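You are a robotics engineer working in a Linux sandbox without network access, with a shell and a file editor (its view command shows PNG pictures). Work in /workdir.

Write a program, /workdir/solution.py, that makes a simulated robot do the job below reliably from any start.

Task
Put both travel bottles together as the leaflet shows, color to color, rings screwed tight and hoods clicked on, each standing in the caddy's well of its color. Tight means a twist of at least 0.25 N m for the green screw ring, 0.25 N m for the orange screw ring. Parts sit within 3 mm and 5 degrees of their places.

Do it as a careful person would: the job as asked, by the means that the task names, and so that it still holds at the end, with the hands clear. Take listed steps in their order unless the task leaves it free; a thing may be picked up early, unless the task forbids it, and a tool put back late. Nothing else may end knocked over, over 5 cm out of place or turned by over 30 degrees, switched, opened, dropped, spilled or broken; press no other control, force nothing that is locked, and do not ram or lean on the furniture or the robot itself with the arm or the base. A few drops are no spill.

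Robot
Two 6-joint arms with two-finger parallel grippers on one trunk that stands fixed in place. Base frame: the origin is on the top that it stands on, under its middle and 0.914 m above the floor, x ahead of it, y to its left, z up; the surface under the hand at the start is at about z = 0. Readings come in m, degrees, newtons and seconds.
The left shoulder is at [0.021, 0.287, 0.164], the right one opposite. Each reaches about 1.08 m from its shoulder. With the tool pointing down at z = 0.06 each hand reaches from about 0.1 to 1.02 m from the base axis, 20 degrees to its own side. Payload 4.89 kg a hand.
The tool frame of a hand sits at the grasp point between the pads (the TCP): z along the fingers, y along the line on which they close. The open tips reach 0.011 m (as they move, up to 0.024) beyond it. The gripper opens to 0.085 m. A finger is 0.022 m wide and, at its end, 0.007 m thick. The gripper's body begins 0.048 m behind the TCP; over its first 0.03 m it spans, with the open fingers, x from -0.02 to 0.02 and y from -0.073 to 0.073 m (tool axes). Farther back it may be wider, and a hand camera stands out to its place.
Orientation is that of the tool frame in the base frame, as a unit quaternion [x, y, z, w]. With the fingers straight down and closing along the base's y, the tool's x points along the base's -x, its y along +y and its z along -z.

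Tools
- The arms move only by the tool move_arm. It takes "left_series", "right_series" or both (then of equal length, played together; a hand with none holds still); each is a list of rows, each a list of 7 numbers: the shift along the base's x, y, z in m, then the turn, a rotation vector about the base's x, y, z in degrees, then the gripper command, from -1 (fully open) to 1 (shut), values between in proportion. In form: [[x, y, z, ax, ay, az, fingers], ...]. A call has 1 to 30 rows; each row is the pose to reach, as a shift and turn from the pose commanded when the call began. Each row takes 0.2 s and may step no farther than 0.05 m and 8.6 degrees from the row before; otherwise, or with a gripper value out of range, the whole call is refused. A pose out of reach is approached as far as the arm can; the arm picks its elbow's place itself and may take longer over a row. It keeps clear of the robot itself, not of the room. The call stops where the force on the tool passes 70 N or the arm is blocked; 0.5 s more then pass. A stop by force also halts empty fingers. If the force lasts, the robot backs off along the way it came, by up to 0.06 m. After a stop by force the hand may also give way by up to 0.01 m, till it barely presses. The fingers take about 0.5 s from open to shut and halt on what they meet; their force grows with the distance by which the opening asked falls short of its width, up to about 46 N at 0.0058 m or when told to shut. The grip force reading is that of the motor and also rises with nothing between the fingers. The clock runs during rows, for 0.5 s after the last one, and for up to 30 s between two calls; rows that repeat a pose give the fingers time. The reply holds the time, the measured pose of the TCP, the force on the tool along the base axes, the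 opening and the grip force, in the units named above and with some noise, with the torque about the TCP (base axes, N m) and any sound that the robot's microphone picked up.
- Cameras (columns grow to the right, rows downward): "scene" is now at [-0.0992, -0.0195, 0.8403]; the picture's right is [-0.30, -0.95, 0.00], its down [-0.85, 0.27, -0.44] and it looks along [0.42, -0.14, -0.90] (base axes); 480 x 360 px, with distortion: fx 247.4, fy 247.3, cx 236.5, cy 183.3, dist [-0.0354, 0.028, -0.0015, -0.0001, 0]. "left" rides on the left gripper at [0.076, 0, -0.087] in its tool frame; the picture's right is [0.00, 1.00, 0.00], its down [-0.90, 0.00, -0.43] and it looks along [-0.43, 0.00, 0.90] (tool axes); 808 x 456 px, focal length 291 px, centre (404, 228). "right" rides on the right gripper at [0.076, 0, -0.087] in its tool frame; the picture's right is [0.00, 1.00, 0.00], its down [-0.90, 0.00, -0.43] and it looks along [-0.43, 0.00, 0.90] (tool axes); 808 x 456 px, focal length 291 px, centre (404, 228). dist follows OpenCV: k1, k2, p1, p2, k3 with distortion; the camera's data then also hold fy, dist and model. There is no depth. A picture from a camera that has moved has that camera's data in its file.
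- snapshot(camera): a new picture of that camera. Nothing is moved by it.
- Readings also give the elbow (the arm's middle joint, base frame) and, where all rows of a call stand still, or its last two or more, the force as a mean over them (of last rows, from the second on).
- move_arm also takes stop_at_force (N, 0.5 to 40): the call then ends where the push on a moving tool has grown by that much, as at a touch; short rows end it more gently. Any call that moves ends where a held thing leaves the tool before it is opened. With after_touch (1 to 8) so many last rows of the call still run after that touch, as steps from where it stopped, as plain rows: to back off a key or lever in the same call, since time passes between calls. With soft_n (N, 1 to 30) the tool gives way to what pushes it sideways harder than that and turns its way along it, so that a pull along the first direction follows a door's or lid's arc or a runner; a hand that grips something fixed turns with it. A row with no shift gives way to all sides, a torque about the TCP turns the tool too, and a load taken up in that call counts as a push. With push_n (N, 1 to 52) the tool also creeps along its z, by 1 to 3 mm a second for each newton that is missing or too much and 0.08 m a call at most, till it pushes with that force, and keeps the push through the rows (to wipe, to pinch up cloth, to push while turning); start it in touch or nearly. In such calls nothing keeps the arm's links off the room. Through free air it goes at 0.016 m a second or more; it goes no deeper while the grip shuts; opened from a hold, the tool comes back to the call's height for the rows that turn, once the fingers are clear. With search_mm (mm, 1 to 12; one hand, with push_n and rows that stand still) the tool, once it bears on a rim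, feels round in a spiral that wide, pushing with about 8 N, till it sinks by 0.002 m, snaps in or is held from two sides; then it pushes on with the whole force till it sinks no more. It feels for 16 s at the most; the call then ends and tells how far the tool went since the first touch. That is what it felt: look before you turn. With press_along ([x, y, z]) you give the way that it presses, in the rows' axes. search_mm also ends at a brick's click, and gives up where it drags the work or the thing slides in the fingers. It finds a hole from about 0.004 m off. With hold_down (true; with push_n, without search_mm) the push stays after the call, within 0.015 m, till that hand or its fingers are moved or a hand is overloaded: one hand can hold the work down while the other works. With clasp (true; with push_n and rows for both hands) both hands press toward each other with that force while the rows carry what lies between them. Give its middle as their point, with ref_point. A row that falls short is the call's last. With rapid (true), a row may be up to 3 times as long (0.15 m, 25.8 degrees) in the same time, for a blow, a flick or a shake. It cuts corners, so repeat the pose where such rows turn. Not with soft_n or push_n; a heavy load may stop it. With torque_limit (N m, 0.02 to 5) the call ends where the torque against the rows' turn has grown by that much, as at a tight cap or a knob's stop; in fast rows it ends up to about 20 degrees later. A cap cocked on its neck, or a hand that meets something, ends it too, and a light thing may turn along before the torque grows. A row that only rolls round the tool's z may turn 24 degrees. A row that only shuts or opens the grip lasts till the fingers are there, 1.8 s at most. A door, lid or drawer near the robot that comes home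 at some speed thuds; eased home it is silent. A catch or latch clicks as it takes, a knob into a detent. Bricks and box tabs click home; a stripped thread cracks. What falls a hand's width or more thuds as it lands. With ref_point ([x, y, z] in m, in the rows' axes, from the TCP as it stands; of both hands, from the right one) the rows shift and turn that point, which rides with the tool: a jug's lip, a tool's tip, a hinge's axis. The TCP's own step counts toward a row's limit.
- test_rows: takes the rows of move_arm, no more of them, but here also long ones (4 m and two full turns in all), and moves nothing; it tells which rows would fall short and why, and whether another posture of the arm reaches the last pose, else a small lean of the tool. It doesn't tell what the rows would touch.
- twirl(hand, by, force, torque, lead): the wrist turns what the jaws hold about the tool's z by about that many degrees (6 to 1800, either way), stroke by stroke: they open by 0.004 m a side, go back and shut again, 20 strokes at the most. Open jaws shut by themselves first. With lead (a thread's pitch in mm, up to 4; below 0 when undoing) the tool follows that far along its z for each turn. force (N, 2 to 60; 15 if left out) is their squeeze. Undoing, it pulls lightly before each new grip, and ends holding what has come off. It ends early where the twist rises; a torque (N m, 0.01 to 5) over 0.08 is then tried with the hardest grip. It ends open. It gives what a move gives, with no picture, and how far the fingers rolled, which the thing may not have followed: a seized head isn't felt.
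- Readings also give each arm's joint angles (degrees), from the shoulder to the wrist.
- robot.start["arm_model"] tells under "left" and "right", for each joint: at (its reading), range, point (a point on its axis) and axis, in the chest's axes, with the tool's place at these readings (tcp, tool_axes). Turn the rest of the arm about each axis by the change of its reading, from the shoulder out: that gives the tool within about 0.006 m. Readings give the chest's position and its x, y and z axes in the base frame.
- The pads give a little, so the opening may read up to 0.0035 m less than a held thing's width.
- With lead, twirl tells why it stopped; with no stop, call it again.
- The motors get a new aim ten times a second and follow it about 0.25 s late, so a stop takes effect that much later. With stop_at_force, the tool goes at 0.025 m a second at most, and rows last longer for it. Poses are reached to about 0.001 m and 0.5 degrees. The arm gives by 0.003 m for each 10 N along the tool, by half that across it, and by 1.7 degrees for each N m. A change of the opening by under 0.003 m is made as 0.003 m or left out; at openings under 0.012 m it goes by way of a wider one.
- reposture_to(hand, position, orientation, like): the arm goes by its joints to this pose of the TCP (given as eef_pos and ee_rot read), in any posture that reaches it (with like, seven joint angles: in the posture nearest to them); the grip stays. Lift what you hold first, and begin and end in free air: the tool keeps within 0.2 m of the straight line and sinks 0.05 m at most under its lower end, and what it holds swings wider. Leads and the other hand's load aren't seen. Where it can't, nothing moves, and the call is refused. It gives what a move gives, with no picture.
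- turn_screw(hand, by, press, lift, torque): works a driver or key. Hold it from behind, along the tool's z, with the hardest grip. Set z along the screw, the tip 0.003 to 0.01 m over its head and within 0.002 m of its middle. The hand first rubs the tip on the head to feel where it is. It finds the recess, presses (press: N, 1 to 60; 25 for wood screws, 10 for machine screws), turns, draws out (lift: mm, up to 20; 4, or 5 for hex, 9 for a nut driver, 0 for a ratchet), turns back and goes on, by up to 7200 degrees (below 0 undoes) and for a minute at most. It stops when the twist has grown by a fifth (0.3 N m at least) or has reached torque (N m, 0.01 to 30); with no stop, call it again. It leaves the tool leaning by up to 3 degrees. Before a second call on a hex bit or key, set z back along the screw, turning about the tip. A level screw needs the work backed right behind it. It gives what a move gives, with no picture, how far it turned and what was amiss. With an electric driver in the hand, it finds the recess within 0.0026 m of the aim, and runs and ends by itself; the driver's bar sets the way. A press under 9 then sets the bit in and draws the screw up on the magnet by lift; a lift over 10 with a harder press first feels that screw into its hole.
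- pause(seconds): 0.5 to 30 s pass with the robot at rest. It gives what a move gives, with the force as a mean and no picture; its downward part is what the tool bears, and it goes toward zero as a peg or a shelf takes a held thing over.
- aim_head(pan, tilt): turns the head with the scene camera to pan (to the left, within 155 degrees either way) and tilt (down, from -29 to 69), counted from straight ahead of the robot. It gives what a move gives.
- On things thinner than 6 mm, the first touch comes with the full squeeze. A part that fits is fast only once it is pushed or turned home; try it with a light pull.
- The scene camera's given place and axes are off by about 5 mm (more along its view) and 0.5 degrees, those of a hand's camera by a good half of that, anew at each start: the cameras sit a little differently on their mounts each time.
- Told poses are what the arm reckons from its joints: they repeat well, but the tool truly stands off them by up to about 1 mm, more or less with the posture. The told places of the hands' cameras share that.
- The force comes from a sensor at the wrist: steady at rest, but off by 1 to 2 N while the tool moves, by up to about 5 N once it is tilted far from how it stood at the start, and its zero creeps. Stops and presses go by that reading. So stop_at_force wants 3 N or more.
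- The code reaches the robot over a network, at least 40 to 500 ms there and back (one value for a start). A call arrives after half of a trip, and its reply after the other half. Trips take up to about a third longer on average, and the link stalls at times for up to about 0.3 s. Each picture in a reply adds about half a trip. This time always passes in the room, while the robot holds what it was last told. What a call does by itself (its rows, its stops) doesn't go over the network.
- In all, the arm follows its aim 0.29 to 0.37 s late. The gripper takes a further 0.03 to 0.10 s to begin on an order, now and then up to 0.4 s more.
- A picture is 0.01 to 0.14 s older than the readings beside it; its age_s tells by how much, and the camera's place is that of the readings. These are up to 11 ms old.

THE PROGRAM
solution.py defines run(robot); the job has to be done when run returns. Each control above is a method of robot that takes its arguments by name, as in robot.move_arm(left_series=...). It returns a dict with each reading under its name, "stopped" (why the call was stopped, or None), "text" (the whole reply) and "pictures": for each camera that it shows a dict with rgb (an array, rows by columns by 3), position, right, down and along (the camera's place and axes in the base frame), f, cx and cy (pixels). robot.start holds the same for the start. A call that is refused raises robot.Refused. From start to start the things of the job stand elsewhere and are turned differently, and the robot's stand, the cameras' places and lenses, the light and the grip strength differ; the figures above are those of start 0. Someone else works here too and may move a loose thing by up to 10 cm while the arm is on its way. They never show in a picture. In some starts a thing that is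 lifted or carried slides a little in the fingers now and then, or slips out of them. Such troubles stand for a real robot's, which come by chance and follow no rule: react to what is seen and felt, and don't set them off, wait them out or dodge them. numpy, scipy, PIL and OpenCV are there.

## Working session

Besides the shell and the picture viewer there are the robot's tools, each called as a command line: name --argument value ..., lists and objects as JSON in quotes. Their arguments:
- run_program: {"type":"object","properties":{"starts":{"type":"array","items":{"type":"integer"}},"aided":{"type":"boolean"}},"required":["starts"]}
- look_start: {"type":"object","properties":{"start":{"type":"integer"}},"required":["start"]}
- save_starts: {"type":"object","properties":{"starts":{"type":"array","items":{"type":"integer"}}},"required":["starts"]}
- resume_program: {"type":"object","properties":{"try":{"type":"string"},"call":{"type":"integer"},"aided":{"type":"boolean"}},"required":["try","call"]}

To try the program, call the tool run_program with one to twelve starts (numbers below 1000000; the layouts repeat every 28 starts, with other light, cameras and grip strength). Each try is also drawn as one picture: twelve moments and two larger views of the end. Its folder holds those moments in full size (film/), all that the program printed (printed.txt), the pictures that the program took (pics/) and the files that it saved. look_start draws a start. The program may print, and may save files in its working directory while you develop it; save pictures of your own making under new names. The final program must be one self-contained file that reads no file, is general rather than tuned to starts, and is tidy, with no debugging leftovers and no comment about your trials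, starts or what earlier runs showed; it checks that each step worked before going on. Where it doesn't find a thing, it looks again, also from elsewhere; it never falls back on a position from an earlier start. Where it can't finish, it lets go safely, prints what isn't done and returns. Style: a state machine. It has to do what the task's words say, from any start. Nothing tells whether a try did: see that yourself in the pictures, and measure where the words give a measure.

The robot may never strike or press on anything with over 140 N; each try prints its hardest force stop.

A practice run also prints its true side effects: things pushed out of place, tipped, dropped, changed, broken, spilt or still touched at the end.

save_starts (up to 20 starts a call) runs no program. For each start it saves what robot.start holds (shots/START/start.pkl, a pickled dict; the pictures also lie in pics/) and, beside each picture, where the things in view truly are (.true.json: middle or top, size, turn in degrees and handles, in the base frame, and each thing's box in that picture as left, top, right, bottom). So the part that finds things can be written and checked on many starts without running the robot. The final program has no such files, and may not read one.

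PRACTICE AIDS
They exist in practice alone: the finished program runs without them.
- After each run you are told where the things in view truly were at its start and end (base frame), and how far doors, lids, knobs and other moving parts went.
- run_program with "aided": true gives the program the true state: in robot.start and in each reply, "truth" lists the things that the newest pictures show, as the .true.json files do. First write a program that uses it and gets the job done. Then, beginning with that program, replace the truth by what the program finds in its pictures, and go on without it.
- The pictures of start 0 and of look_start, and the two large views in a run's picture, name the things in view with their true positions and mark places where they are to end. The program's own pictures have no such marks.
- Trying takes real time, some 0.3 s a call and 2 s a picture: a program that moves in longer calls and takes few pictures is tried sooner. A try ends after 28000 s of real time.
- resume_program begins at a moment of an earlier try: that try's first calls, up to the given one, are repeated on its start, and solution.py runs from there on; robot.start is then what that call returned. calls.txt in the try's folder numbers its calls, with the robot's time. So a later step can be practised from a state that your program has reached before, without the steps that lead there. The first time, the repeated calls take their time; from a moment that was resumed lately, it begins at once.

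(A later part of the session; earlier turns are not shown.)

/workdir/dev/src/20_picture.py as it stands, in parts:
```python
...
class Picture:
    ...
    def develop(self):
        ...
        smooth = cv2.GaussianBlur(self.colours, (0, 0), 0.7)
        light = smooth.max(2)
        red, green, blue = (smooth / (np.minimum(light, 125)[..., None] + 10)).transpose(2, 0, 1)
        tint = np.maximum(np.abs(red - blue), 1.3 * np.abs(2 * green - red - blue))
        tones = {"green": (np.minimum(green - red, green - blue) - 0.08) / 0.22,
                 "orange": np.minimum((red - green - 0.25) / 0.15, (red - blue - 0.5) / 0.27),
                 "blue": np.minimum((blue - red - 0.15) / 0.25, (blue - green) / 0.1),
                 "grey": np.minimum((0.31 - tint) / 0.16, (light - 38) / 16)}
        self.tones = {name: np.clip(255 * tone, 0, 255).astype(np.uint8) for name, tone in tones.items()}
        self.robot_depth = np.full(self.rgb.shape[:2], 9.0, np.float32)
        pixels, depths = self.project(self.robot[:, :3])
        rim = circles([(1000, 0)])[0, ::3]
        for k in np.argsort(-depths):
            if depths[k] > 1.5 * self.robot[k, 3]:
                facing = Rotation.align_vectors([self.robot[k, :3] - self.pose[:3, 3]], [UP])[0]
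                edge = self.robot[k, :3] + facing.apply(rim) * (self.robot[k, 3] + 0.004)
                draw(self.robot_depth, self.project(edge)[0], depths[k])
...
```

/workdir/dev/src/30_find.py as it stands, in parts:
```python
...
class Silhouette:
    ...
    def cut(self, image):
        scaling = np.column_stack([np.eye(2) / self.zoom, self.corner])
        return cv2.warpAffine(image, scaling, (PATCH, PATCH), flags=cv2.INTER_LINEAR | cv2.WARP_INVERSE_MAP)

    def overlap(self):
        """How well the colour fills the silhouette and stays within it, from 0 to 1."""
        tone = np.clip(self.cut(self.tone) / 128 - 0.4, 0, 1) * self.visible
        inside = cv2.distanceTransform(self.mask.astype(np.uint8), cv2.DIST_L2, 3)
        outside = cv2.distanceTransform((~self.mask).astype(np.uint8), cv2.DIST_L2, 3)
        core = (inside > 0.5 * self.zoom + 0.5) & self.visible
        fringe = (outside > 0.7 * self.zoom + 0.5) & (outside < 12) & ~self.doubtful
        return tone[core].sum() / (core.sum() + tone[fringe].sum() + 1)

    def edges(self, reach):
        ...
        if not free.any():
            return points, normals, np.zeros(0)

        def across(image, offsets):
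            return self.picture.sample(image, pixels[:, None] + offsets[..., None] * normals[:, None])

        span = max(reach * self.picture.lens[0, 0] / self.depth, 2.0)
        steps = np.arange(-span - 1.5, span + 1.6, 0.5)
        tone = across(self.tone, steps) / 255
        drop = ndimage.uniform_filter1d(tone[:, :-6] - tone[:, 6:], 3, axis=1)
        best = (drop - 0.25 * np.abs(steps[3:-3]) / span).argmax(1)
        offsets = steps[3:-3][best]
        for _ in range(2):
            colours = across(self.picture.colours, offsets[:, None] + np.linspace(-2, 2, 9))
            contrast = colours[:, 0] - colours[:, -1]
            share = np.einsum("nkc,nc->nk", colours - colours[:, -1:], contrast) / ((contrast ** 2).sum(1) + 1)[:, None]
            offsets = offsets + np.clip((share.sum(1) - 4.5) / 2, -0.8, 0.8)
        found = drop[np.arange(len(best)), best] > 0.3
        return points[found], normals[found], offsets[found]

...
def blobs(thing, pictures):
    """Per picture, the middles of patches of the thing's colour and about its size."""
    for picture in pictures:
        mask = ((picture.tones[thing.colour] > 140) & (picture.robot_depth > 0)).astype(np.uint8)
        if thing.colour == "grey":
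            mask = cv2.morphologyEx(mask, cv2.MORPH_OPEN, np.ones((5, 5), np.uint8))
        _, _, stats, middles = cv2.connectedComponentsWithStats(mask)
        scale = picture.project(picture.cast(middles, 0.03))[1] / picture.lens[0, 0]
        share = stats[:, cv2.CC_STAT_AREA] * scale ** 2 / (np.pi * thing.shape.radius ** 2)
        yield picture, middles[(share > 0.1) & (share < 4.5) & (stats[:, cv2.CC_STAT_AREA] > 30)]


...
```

View /workdir/tmp/m.png

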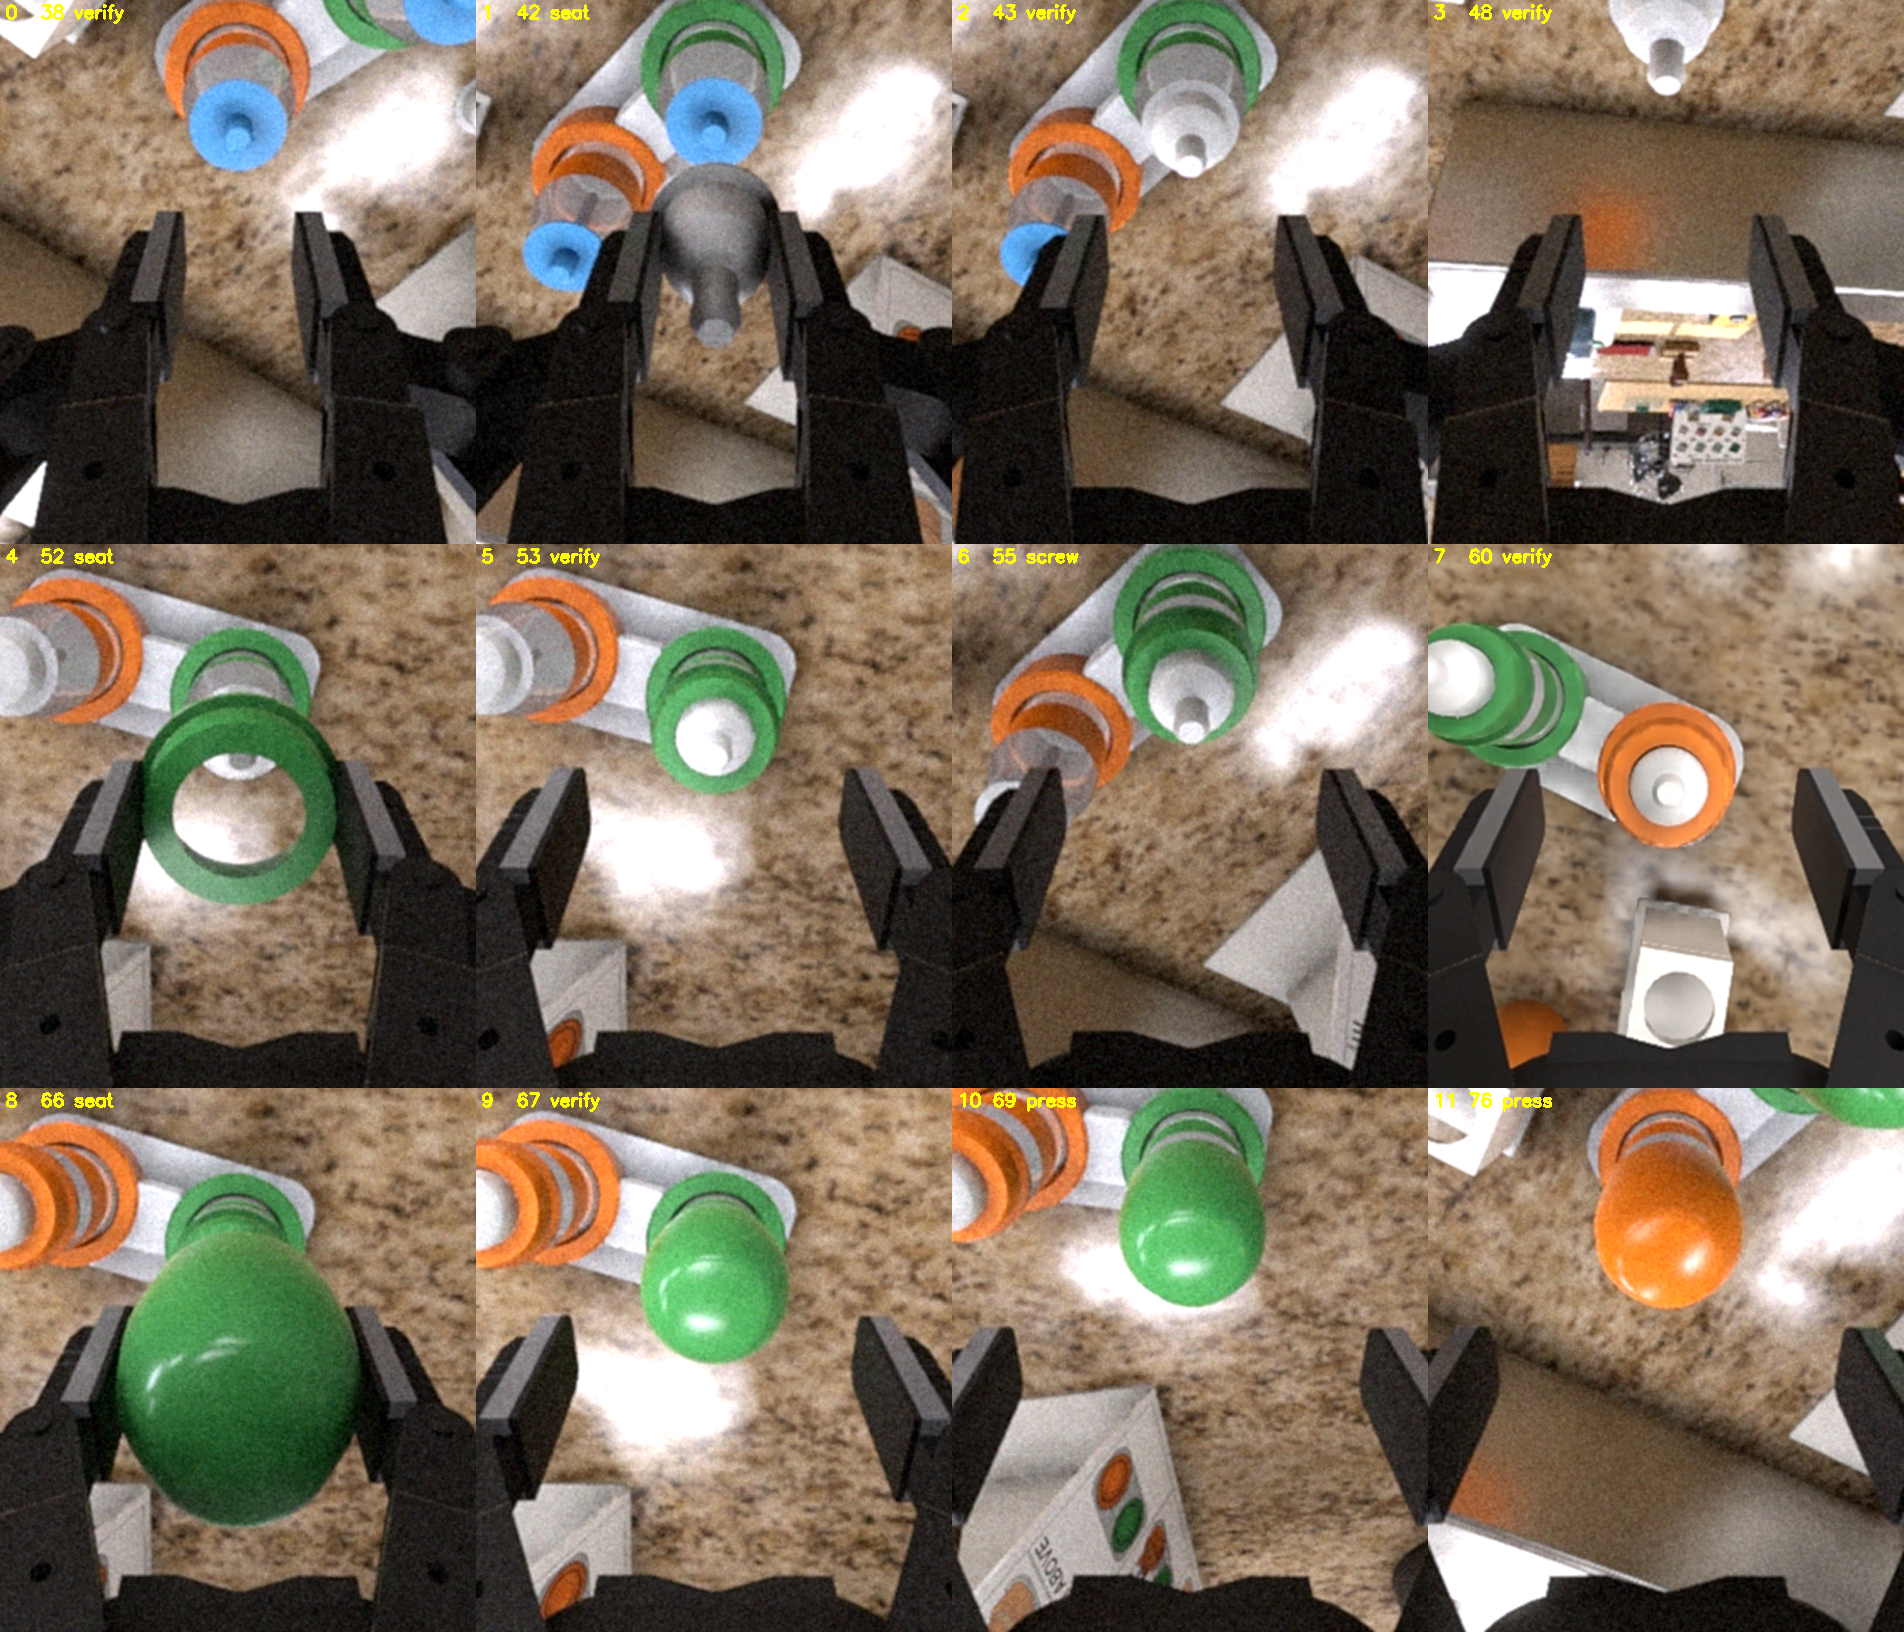

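```bash
cd /workdir && python3 - <<'EOF'
f='dev/src/20_picture.py'; s=open(f).read()
s=s.replace('''self.tones = {name: np.clip(255 * tone, 0, 255).astype(np.uint8) for name, tone in tones.items()}''','''self.tones = {name: np.clip(tone, -1, 1) for name, tone in tones.items()}''')
open(f,'w').write(s)
f='dev/src/30_find.py'; s=open(f).read()
s=s.replace("np.clip(self.cut(self.tone) / 128 - 0.4, 0, 1)","np.clip(2 * self.cut(self.tone) - 0.4, 0, 1)")
s=s.replace('''        tone = across(self.tone, steps) / 255
        drop = ndimage.uniform_filter1d(tone[:, :-6] - tone[:, 6:], 3, axis=1)
''','''        tone = across(self.tone, steps)
        coloured = np.clip(4 * tone[:, :-6] + 0.4, 0, 1)
        drop = ndimage.uniform_filter1d(coloured * (tone[:, :-6] - tone[:, 6:]), 3, axis=1)
''')
s=s.replace("picture.tones[thing.colour] > 140","picture.tones[thing.colour] > 0.55")
open(f,'w').write(s)
EOF
python3 dev/build.py dev/tail_log.py; python3 tmp/t28.py 022 | grep -v "^stack\|^approach"; python3 tmp/collect.py >/dev/null; python3 tmp/reg.py | head -46
```

```text
grasp          bottle  n24 score [-1.    0.5   0.81] (6:25 5:19) mean [ 0.8 -0.3 -0. ] sd [0.9 1.1 0.2] max 2.7 (3:34) tilt 0.0 max 0.0
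grasp          hood    n16 score [0.78 0.83 0.86] (5:70 3:80) mean [ 1.  -0.   0.2] sd [0.7 1.  0.3] max 2.7 (3:80) tilt 0.0 max 0.0
grasp          ring    n17 score [0.78 0.81 0.86] (3:59 5:49) mean [0.7 0.2 0.1] sd [1.3 0.8 0.3] max 3.0 (6:61) tilt 0.0 max 0.0
grasp          teat    n19 score [0.67 0.77 0.87] (9:40 10:40) mean [ 0.4 -0.2 -0.2] sd [1.1 1.  0.4] max 3.0 (12:45) tilt 0.0 max 0.0
grasp          vent    n21 score [0.89 0.92 0.94] (0:35 7:30) mean [-0.1 -0.2 -0. ] sd [1.  1.  0.1] max 2.6 (5:34) tilt 0.1 max 1.1
held           bottle  n47 score [-1.    0.48  0.85] (6:26 6:27) mean [ 0.7 -0.3 -0.4] sd [0.8 0.9 0.6] max 2.6 (12:26) tilt 0.5 max 1.0
held           hood    n32 score [0.79 0.83 0.89] (5:71 19:83) mean [-0.7 -0.2  1.8] sd [1.1 1.  1. ] max 5.2 (3:75) tilt 1.2 max 2.6
held           ring    n32 score [0.8  0.82 0.88] (12:59 6:63) mean [0.4 0.2 0.2] sd [1.1 0.8 0.6] max 2.5 (3:67) tilt 0.7 max 1.7
held           teat    n38 score [0.65 0.7  0.82] (4:41 5:41) mean [ 0.1 -0.1  0.8] sd [1.4 0.9 1.2] max 4.3 (5:46) tilt 1.3 max 3.4
held           vent    n42 score [0.78 0.79 0.86] (9:32 3:45) mean [ 0.3 -0.1 -0.1] sd [1.2 0.9 0.5] max 2.7 (5:36) tilt 0.2 max 0.9
verify         bottle  n23 score [-1.    0.72  0.89] (6:28 5:22) mean [ 0.7 -0.3 -0. ] sd [0.8 1.  0.2] max 2.5 (5:27) tilt 0.0 max 0.0
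verify         hood    n16 score [0.88 0.91 0.95] (19:68 3:76) mean [ 0.7 -0.1  0.1] sd [0.8 1.  0.2] max 2.4 (5:66) tilt 0.0 max 0.0
verify         ring    n16 score [0.82 0.84 0.91] (19:54 10:53) mean [0.3 0.3 0. ] sd [1.2 1.  0.3] max 2.4 (5:52) tilt 0.0 max 0.0
verify         teat    n19 score [0.61 0.62 0.67] (9:43 0:48) mean [ 0.4 -0.3 -0.1] sd [0.9 1.1 0.2] max 3.5 (0:43) tilt 0.0 max 0.0
verify         vent    n21 score [0.98 1.   1.  ] (0:38 19:39) mean [ 0.  -0.1  0. ] sd [1.1 1.  0.3] max 2.4 (5:37) tilt 0.0 max 0.0
rms before 0.7024590773058164 after 0.3095473415961662 243830
bias blue 0.07
bias green -0.09
bias grey 0.22
bias orange -0.05
bottle p0 v0     (27.5, 41.7) -> (27.4, 41.6)   n 26833
bottle p0 v1     (27.5, 71.7) -> (27.6, 71.6)   n 22891
cam r0 0.02
cam r1 -0.00
cam r2 -0.01
cam t0 0.07
cam t1 0.31
cam t2 0.19
hood p0 v0       (29.2, 0) -> (29.4, -0.1)   n 15313
hood p0 v1       (29, 28) -> (29.3, 26.7)   n 7727
hood p0 v2       (27.2, 38.6) -> (27.1, 39.2)   n 5681
hood p0 v3       (25, 44) -> (25.1, 43.6)   n 2971
hood p0 v4       (20.4, 52.4) -> (20.2, 52.6)   n 3668
hood p0 v5       (17, 55.8) -> (16.9, 55.7)   n 1427
ring bore0       (22.2, 0.7) -> (22.2, 0.7)   n 4128
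ring bore1       (16.1, 19) -> (16.1, 19.0)   n 7887
ring p0 v0       (28.2, 0) -> (28.3, -0.1)   n 11076
ring p0 v1       (28.2, 5.6) -> (28.3, 5.7)   n 7532
ring p1 v0       (25.5, 5) -> (26.9, 5.1)   n 207
ring p1 v1       (24.4, 19) -> (24.4, 18.8)   n 9524
teat p0 v0       (20.5, 1.2) -> (20.5, 1.5)   n 8340
teat p0 v1       (20.5, 2.2) -> (20.4, 2.1)   n 8167
teat p1 v0       (16.5, 2.5) -> (17.5, 2.6)   n 118
teat p1 v1       (15.2, 14) -> (15.2, 14.3)   n 2990
teat p1 v2       (12.6, 19) -> (12.8, 18.6)   n 1780
teat p1 v3       (6.3, 26) -> (6.5, 26.3)   n 262
teat p2 v0       (5.7, 26) -> (5.7, 26.0)   n 528
teat p2 v1       (6, 35.7) -> (6.1, 35.6)   n 2430
teat p2 v2       (3.9, 40) -> (3.9, 39.8)   n 1541
vent p0 v0       (3.2, 0.5) -> (3.3, 0.6)   n 5001
vent p0 v1       (3.7, 52) -> (3.9, 52.0)   n 1689
vent p1 v0       (13.8, 50) -> (13.8, 49.7)   n 1097
vent p1 v1       (20.5, 59) -> (20.5, 58.9)   n 9521
vent p1 v2       (20.5, 59.7) -> (20.5, 59.6)   n 11608
vent p2 v0       (6, 60) -> (6.1, 60.0)   n 2
vent p2 v1       (5.4, 72.3) -> (5.8, 71.8)   n 311
well bore0       (28.5, 6) -> (28.2, 6.0)   n 6220
well bore1       (28.8, 36) -> (28.6, 36.0)   n 6066
well p0 v0       (40, 4.5) -> (40.1, 4.7)   n 22647
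well p0 v1       (41, 36) -> (41.0, 36.1)   n 33817
022_start0 [-0.32 -0.81 -0.08 -0.03  0.04 -0.  ] [ 0.47 -0.3   0.17  0.   -0.01 -0.01]
```

```bash
cd /workdir && ls dev dev/src && wc -l dev/src/*.py && cat dev/src/00_head.py dev/src/10_arm.py
```

```text
dev:
__pycache__
build.py
crop.py
kin.py
lib.py
main.py
mont.py
off.py
ov.py
rect.py
smont.py
src
surv.py
tail_guard.py
tail_log.py
tail_survey.py
tail_truth.py
view.py

dev/src:
00_head.py
10_arm.py
15_parts.py
20_picture.py
25_map.py
30_find.py
35_scene.py
40_plan.py
45_grasp.py
50_job.py
   77 dev/src/00_head.py
  230 dev/src/10_arm.py
   75 dev/src/15_parts.py
  113 dev/src/20_picture.py
  107 dev/src/25_map.py
  261 dev/src/30_find.py
   94 dev/src/35_scene.py
  116 dev/src/40_plan.py
  168 dev/src/45_grasp.py
  355 dev/src/50_job.py
 1596 total
"""Assembles two travel bottles in their caddy: bottles, vents, teats, screw rings, hoods.

The hand cameras survey the counter, calibrate themselves on its texture and map what
stands on it. A state machine then takes each part through look, grasp, carry, seat and
check, and goes back to an earlier state whenever a check fails.
"""
import itertools
from dataclasses import dataclass, field

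import cv2
import numpy as np
from scipy import ndimage
from scipy.optimize import least_squares
from scipy.spatial.transform import Rotation

UP = np.array([0.0, 0.0, 1.0])
HANDS = ("left", "right")
OTHER = {"left": "right", "right": "left"}


class Trouble(Exception):
    """A step did not go as planned."""


# ---------------------------------------------------------------- poses (4 x 4 matrices)

def unit(v):
    return v / np.maximum(np.linalg.norm(v, axis=-1, keepdims=True), 1e-12)


def make_pose(position=(0, 0, 0), turn=(0, 0, 0)):
    pose = np.eye(4)
    pose[:3, :3] = Rotation.from_rotvec(turn).as_matrix()
    pose[:3, 3] = position
    return pose


def shifted(pose, shift):
    pose = pose.copy()
    pose[..., :3, 3] += shift
    return pose


def transform(pose, points):
    return points @ pose[:3, :3].T + pose[:3, 3]


def spun(degrees):
    return make_pose(turn=np.radians(degrees) * UP)


def tool_pose(position, yaw, lean=0.0):
    """Fingers down, leaning toward the heading `yaw`; the camera is on the other side."""
    return shifted(spun(yaw) @ make_pose(turn=(0, np.radians(180 - lean), 0)), position)


def between(a, b, step=0.005):
    """Poses along the straight way from a to b."""
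    shift = b[:3, 3] - a[:3, 3]
    turn = Rotation.from_matrix(b[:3, :3] @ a[:3, :3].T).as_rotvec()
    count = int(max(np.linalg.norm(shift) / step, np.linalg.norm(turn) / 0.03)) + 2
    shares = np.linspace(0, 1, count)[:, None]
    poses = shifted(np.tile(a, (count, 1, 1)), shares * shift)
    poses[:, :3, :3] = Rotation.from_rotvec(shares * turn).as_matrix() @ a[:3, :3]
    return poses


def degrees_between(a, b):
    return np.degrees(np.arccos(np.clip(a @ b, -1, 1)))


CELL = 0.006
GRID_ORIGIN = np.array([-0.15, -0.84, 0.0])
GRID_SIZE = (176, 281, 56)
CEILING = 0.28


# ---------------------------------------------------------------- the robot's shape

MIRROR = {"right": np.array([1.0, 1.0, 1.0]), "left": np.array([1.0, -1.0, 1.0])}
SHOULDER = np.array([0.06, -0.42, 0.164])
UPPER_ARM, FOREARM, SIDE_STEP, WRIST, TOOL = 0.425, 0.392, 0.134, 0.1, 0.242
JOINT_MIN = np.array([-165.0, -90, 12, -60, 14, -171])
JOINT_MAX = np.array([165.0, 105, 161, 268, 166, 171])
OPEN = 0.085
CAMERA_MOUNT = make_pose((0.076, 0, -0.087), (0, -0.443, 0)) @ spun(90)


def finger_reach(opening):
    """How far the finger tips stand beyond the TCP."""
    return 0.023 - 0.012 * (opening / OPEN) ** 3


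def arm_frames(hand, joints):
    """Joint centres and axes, and the tool's pose, for rows of six joint angles."""
    q = np.radians(np.atleast_2d(joints)).T[..., None]
    out = np.cos(q[0]) * [1, 0, 0] + np.sin(q[0]) * [0, 1, 0]
    side = np.cross(UP, out)
    bend, pitch = q[1] + q[2], q[1] + q[2] - q[3]
    elbow = SHOULDER + UPPER_ARM * (np.sin(q[1]) * out + np.cos(q[1]) * UP)
    wrist = elbow + FOREARM * (np.sin(bend) * out + np.cos(bend) * UP)
    ahead = np.cos(pitch) * out - np.sin(pitch) * UP
    z = np.cos(q[4]) * side - np.sin(q[4]) * (np.cos(pitch) * UP + np.sin(pitch) * out)
    x = -np.cos(q[5]) * ahead - np.sin(q[5]) * np.cross(z, ahead)
    tcp = wrist + SIDE_STEP * side + WRIST * ahead + TOOL * z
    elbow, wrist, side, ahead, x, z, tcp = (
        v * MIRROR[hand] for v in (elbow, wrist, side, ahead, x, z, tcp))
    tool = np.tile(np.eye(4), (len(tcp), 1, 1))
    tool[:, :3] = np.stack([x, np.cross(z, x), z, tcp], axis=2)
    return elbow, wrist, side, ahead, tool


def forward(hand, joints):
    return arm_frames(hand, joints)[-1]


def inverse(hand, poses):
    """Elbow-up joint angles for tool poses; rows of NaN where they are out of reach."""
    poses = np.reshape(poses, (-1, 4, 4))
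    x, z, tcp = (poses[:, :3, k] * MIRROR[hand] for k in (0, 2, 3))
    centre = tcp - TOOL * z - SHOULDER
    with np.errstate(invalid="ignore", divide="ignore"):
        pan = (np.arctan2(centre[:, 1], centre[:, 0])
               - np.arcsin(SIDE_STEP / np.hypot(centre[:, 0], centre[:, 1])))
        out = np.stack([np.cos(pan), np.sin(pan), 0 * pan], axis=1)
        swing = np.arccos(np.sum(z * np.cross(UP, out), axis=1))
        pitch = np.arctan2(-np.sum(z * out, axis=1), -z[:, 2])
        ahead = np.cos(pitch)[:, None] * out - np.sin(pitch)[:, None] * UP
        wrist = centre - WRIST * ahead
        far, high = np.sum(wrist * out, axis=1), wrist[:, 2]
        bend = np.arccos((far ** 2 + high ** 2 - UPPER_ARM ** 2 - FOREARM ** 2)
                         / (2 * UPPER_ARM * FOREARM))
    lift = np.arctan2(far, high) - np.arctan2(FOREARM * np.sin(bend),
                                              UPPER_ARM + FOREARM * np.cos(bend))
    roll = np.arctan2(-np.sum(x * np.cross(z, ahead), axis=1), -np.sum(x * ahead, axis=1))
    joints = np.degrees(np.stack([pan, lift, bend, lift + bend - pitch, swing, roll], axis=1))
    middle = (JOINT_MIN + JOINT_MAX) / 2
    joints = (joints - middle + 180) % 360 - 180 + middle
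    joints[~np.all((joints > JOINT_MIN) & (joints < JOINT_MAX), axis=1)] = np.nan
    return joints


def hand_balls(opening):
    """Balls (x, y, z, radius) in the tool frame that fill the gripper and its camera."""
    pad, tip = opening / 2, finger_reach(opening)
    finger = [(x, pad + 0.004, tip - back, 0.005) for x in (-0.006, 0.006)
              for back in (0.005, 0.014, 0.023)]
    finger += [(0, pad + 0.005, tip - 0.036, 0.011), (0, pad + 0.015, tip - 0.052, 0.013),
               (0, 0.7 * pad + 0.028, -0.056, 0.016), (0, 0.35 * pad + 0.044, -0.08, 0.016)]
    balls = [(x, sign * y, z, r) for sign in (1, -1) for x, y, z, r in finger]
    balls += [(0, 0, -0.095, 0.038), (0, 0, -0.13, 0.04), (0, 0, -0.162, 0.04),
              (0.05, 0, -0.105, 0.02), (0.08, 0, -0.1, 0.023)]
    return np.array(balls)


# Links from the foot to the flange: radius and number of balls.
LINKS = {"foot": (0.062, 4), "shoulder": (0.06, 5), "upper": (0.05, 10), "elbow": (0.055, 3),
         "fore": (0.039, 11), "wrist1": (0.04, 4), "wrist2": (0.04, 4), "wrist3": (0.04, 3)}
BALL_LINK = np.array([name for name, (_, count) in LINKS.items() for _ in range(count)]
                     + ["hand"] * len(hand_balls(OPEN)))


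def arm_balls(hand, joints, opening):
    """Centres (postures x balls x 3) and radii of the balls that fill an arm."""
    elbow, wrist, side, ahead, tool = arm_frames(hand, joints)
    shoulder = SHOULDER * MIRROR[hand] + 0 * side
    cross, z = wrist + SIDE_STEP * side, tool[:, :3, 2]
    flange = cross + WRIST * ahead
    ends = [(shoulder - 0.15 * UP, shoulder + 0.02 * UP),
            (shoulder + 0.038 * side, shoulder + 0.158 * side),
            (shoulder + 0.138 * side, elbow + 0.138 * side),
            (elbow + 0.027 * side, elbow + 0.147 * side),
            (elbow + 0.007 * side, wrist + 0.007 * side),
            (wrist - 0.013 * side, wrist + 0.127 * side),
            (cross - 0.01 * ahead, cross + 0.11 * ahead),
            (flange - 0.02 * z, flange + 0.06 * z)]
    gripper = hand_balls(opening)
    centres = [np.linspace(a, b, count, axis=1) for (a, b), (_, count) in zip(ends, LINKS.values())]
    centres.append(carried(tool, gripper[:, :3]))
    radii = [radius for radius, count in LINKS.values() for _ in range(count)]
    return np.concatenate(centres, axis=1), np.concatenate([radii, gripper[:, 3]])


def carried(poses, points):
    """Points of the tool frame in the base frame, for each of the tool's poses."""
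    return points @ poses[:, :3, :3].transpose(0, 2, 1) + poses[:, None, :3, 3]


def ball_gaps(centres, radii, others, other_radii):
    """For each ball, the gap to the nearest of the others."""
    squares = ((centres ** 2).sum(-1)[..., None] + (others ** 2).sum(-1)[..., None, :]
               - 2 * centres @ np.swapaxes(others, -1, -2))
    return (np.sqrt(np.maximum(squares, 0)) - other_radii).min(-1) - radii


# The trunk between the arms: its foot, the plate on that, the mast and the head.
TRUNK = np.concatenate([np.linspace(a, b, count) for a, b, count in (
    ((0, 0, 0, 0.05), (0, 0, 0.05, 0.05), 4),
    ((-0.09, 0, 0.095, 0.03), (0.062, 0, 0.095, 0.03), 8),
    ((-0.01, 0, 0.1, 0.028), (-0.155, 0, 0.68, 0.028), 24),
    ((-0.155, 0, 0.72, 0.05), (-0.13, 0, 0.86, 0.08), 3))])
SELF_MARGIN, TRUNK_MARGIN = 0.032, 0.012
SELF_PAIRS = [(np.isin(BALL_LINK, a), np.isin(BALL_LINK, b), margin) for a, b, margin in (
    (["hand"], ["foot", "shoulder", "upper"], SELF_MARGIN - 0.004),
    (["wrist1", "wrist2", "wrist3"], ["foot", "shoulder", "upper"], SELF_MARGIN + 0.005),
    (["hand"], ["fore"], SELF_MARGIN))]


def robot_gap(hand, centres, radii, other_arm):
    """Room to spare between an arm and the rest of the robot, for each posture."""
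    moving = BALL_LINK != "foot"
    gaps = [ball_gaps(centres[:, a], radii[a], centres[:, b], radii[b]).min(1) - margin
            for a, b, margin in SELF_PAIRS]
    for others, other_radii, margin in ((TRUNK[:, :3], TRUNK[:, 3], TRUNK_MARGIN),
                                        (*other_arm, SELF_MARGIN + 0.004)):
        gaps.append(ball_gaps(centres[:, moving], radii[moving], others, other_radii).min(1) - margin)
    return np.min(gaps, axis=0)


# ---------------------------------------------------------------- moving

class Body:
    """The robot's controls in terms of poses, with its latest readings."""

    def __init__(self, robot):
        self.robot = robot
        self.reading = robot.start
        self.aim = {hand: self.pose(hand) for hand in HANDS}
        self.asked = {hand: OPEN for hand in HANDS}

    def pose(self, hand):
        turn = Rotation.from_quat(self.reading[hand + "_ee_rot"]).as_rotvec()
        return make_pose(self.reading[hand + "_eef_pos"], turn)

    def joints(self, hand):
        return np.delete(self.reading[hand + "_joint angles"], 2).astype(float)

    def width(self, hand):
        return self.reading[hand + "_grip_width"]

    def force(self, hand):
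        return np.array(self.reading[hand + "_ft_force"])

    def balls(self, hand):
        centres, radii = arm_balls(hand, self.joints(hand), min(self.width(hand), OPEN))
        return centres[0], radii

    def heard(self, *sounds):
        lines = [line for line in self.reading["text"].splitlines() if "heard" in line]
        return any(sound in line for line in lines for sound in sounds)

    def snapshot(self, hand):
        return self.robot.snapshot(camera=hand)["pictures"][hand]

    def send(self, hand, rows, **options):
        """Plays rows of shift and turn; tells whether they ran to their end."""
        fingers = float(np.clip(1 - 2 * self.asked[hand] / OPEN, -1, 1))
        series = [[*map(float, row), fingers] for row in rows]
        try:
            self.reading = self.robot.move_arm(**{hand + "_series": series}, **options)
        except self.robot.Refused as refusal:
            raise Trouble(f"the {hand} arm refused a move: {refusal}") from refusal
        aim = shifted(self.aim[hand], rows[-1][:3])
        aim[:3, :3] = Rotation.from_rotvec(rows[-1][3:], degrees=True).as_matrix() @ aim[:3, :3]
        now = self.pose(hand)
        error = now[:3, 3] - aim[:3, 3]
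        twist = Rotation.from_matrix(now[:3, :3] @ aim[:3, :3].T).magnitude()
        if "out of reach" in self.reading["text"]:
            self.aim[hand] = now
            raise Trouble(f"the {hand} arm fell short of a pose")
        arrived = not self.reading["stopped"]
        if arrived and np.linalg.norm(error) < 0.0025 and twist < 0.02:
            self.aim[hand] = shifted(aim, 0.25 * error)
        else:
            self.aim[hand] = now
        return arrived

    def follow(self, hand, poses, step=0.045, **options):
        """Leads the tool through closely spaced poses; tells whether it came to their end."""
        poses = np.concatenate([self.aim[hand][None], poses])
        while len(poses) > 1:
            start = self.aim[hand]
            turns = Rotation.from_matrix(poses[:, :3, :3] @ start[:3, :3].T).as_rotvec(degrees=True)
            rows = np.hstack([poses[:, :3, 3] - start[:3, 3], turns])
            steps = np.diff(rows[1:], axis=0, prepend=np.zeros((1, 6)))
            effort = np.maximum(np.linalg.norm(steps[:, :3], axis=1) / step,
                                np.linalg.norm(steps[:, 3:], axis=1) / 8.0).cumsum()
            fits = (effort < 29) & (np.linalg.norm(turns[1:], axis=1) < 165)
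            end = len(fits) if fits.all() else int(np.argmin(fits))
            marks = np.linspace(0, effort[end - 1], int(effort[end - 1]) + 2)[1:]
            way = np.vstack([np.zeros(6), rows[1:end + 1]])
            series = np.stack([np.interp(marks, [0, *effort[:end]], column) for column in way.T], axis=1)
            if not self.send(hand, series, **options):
                return False
            poses = poses[end:]
        return True

    def slide(self, hand, goal, **options):
        """Moves the tool straight to a pose."""
        return self.follow(hand, between(self.aim[hand], goal)[1:], **options)

    def grip(self, hand, opening):
        self.asked[hand] = opening
        self.send(hand, np.zeros((2, 6)))
        return self.width(hand)
```

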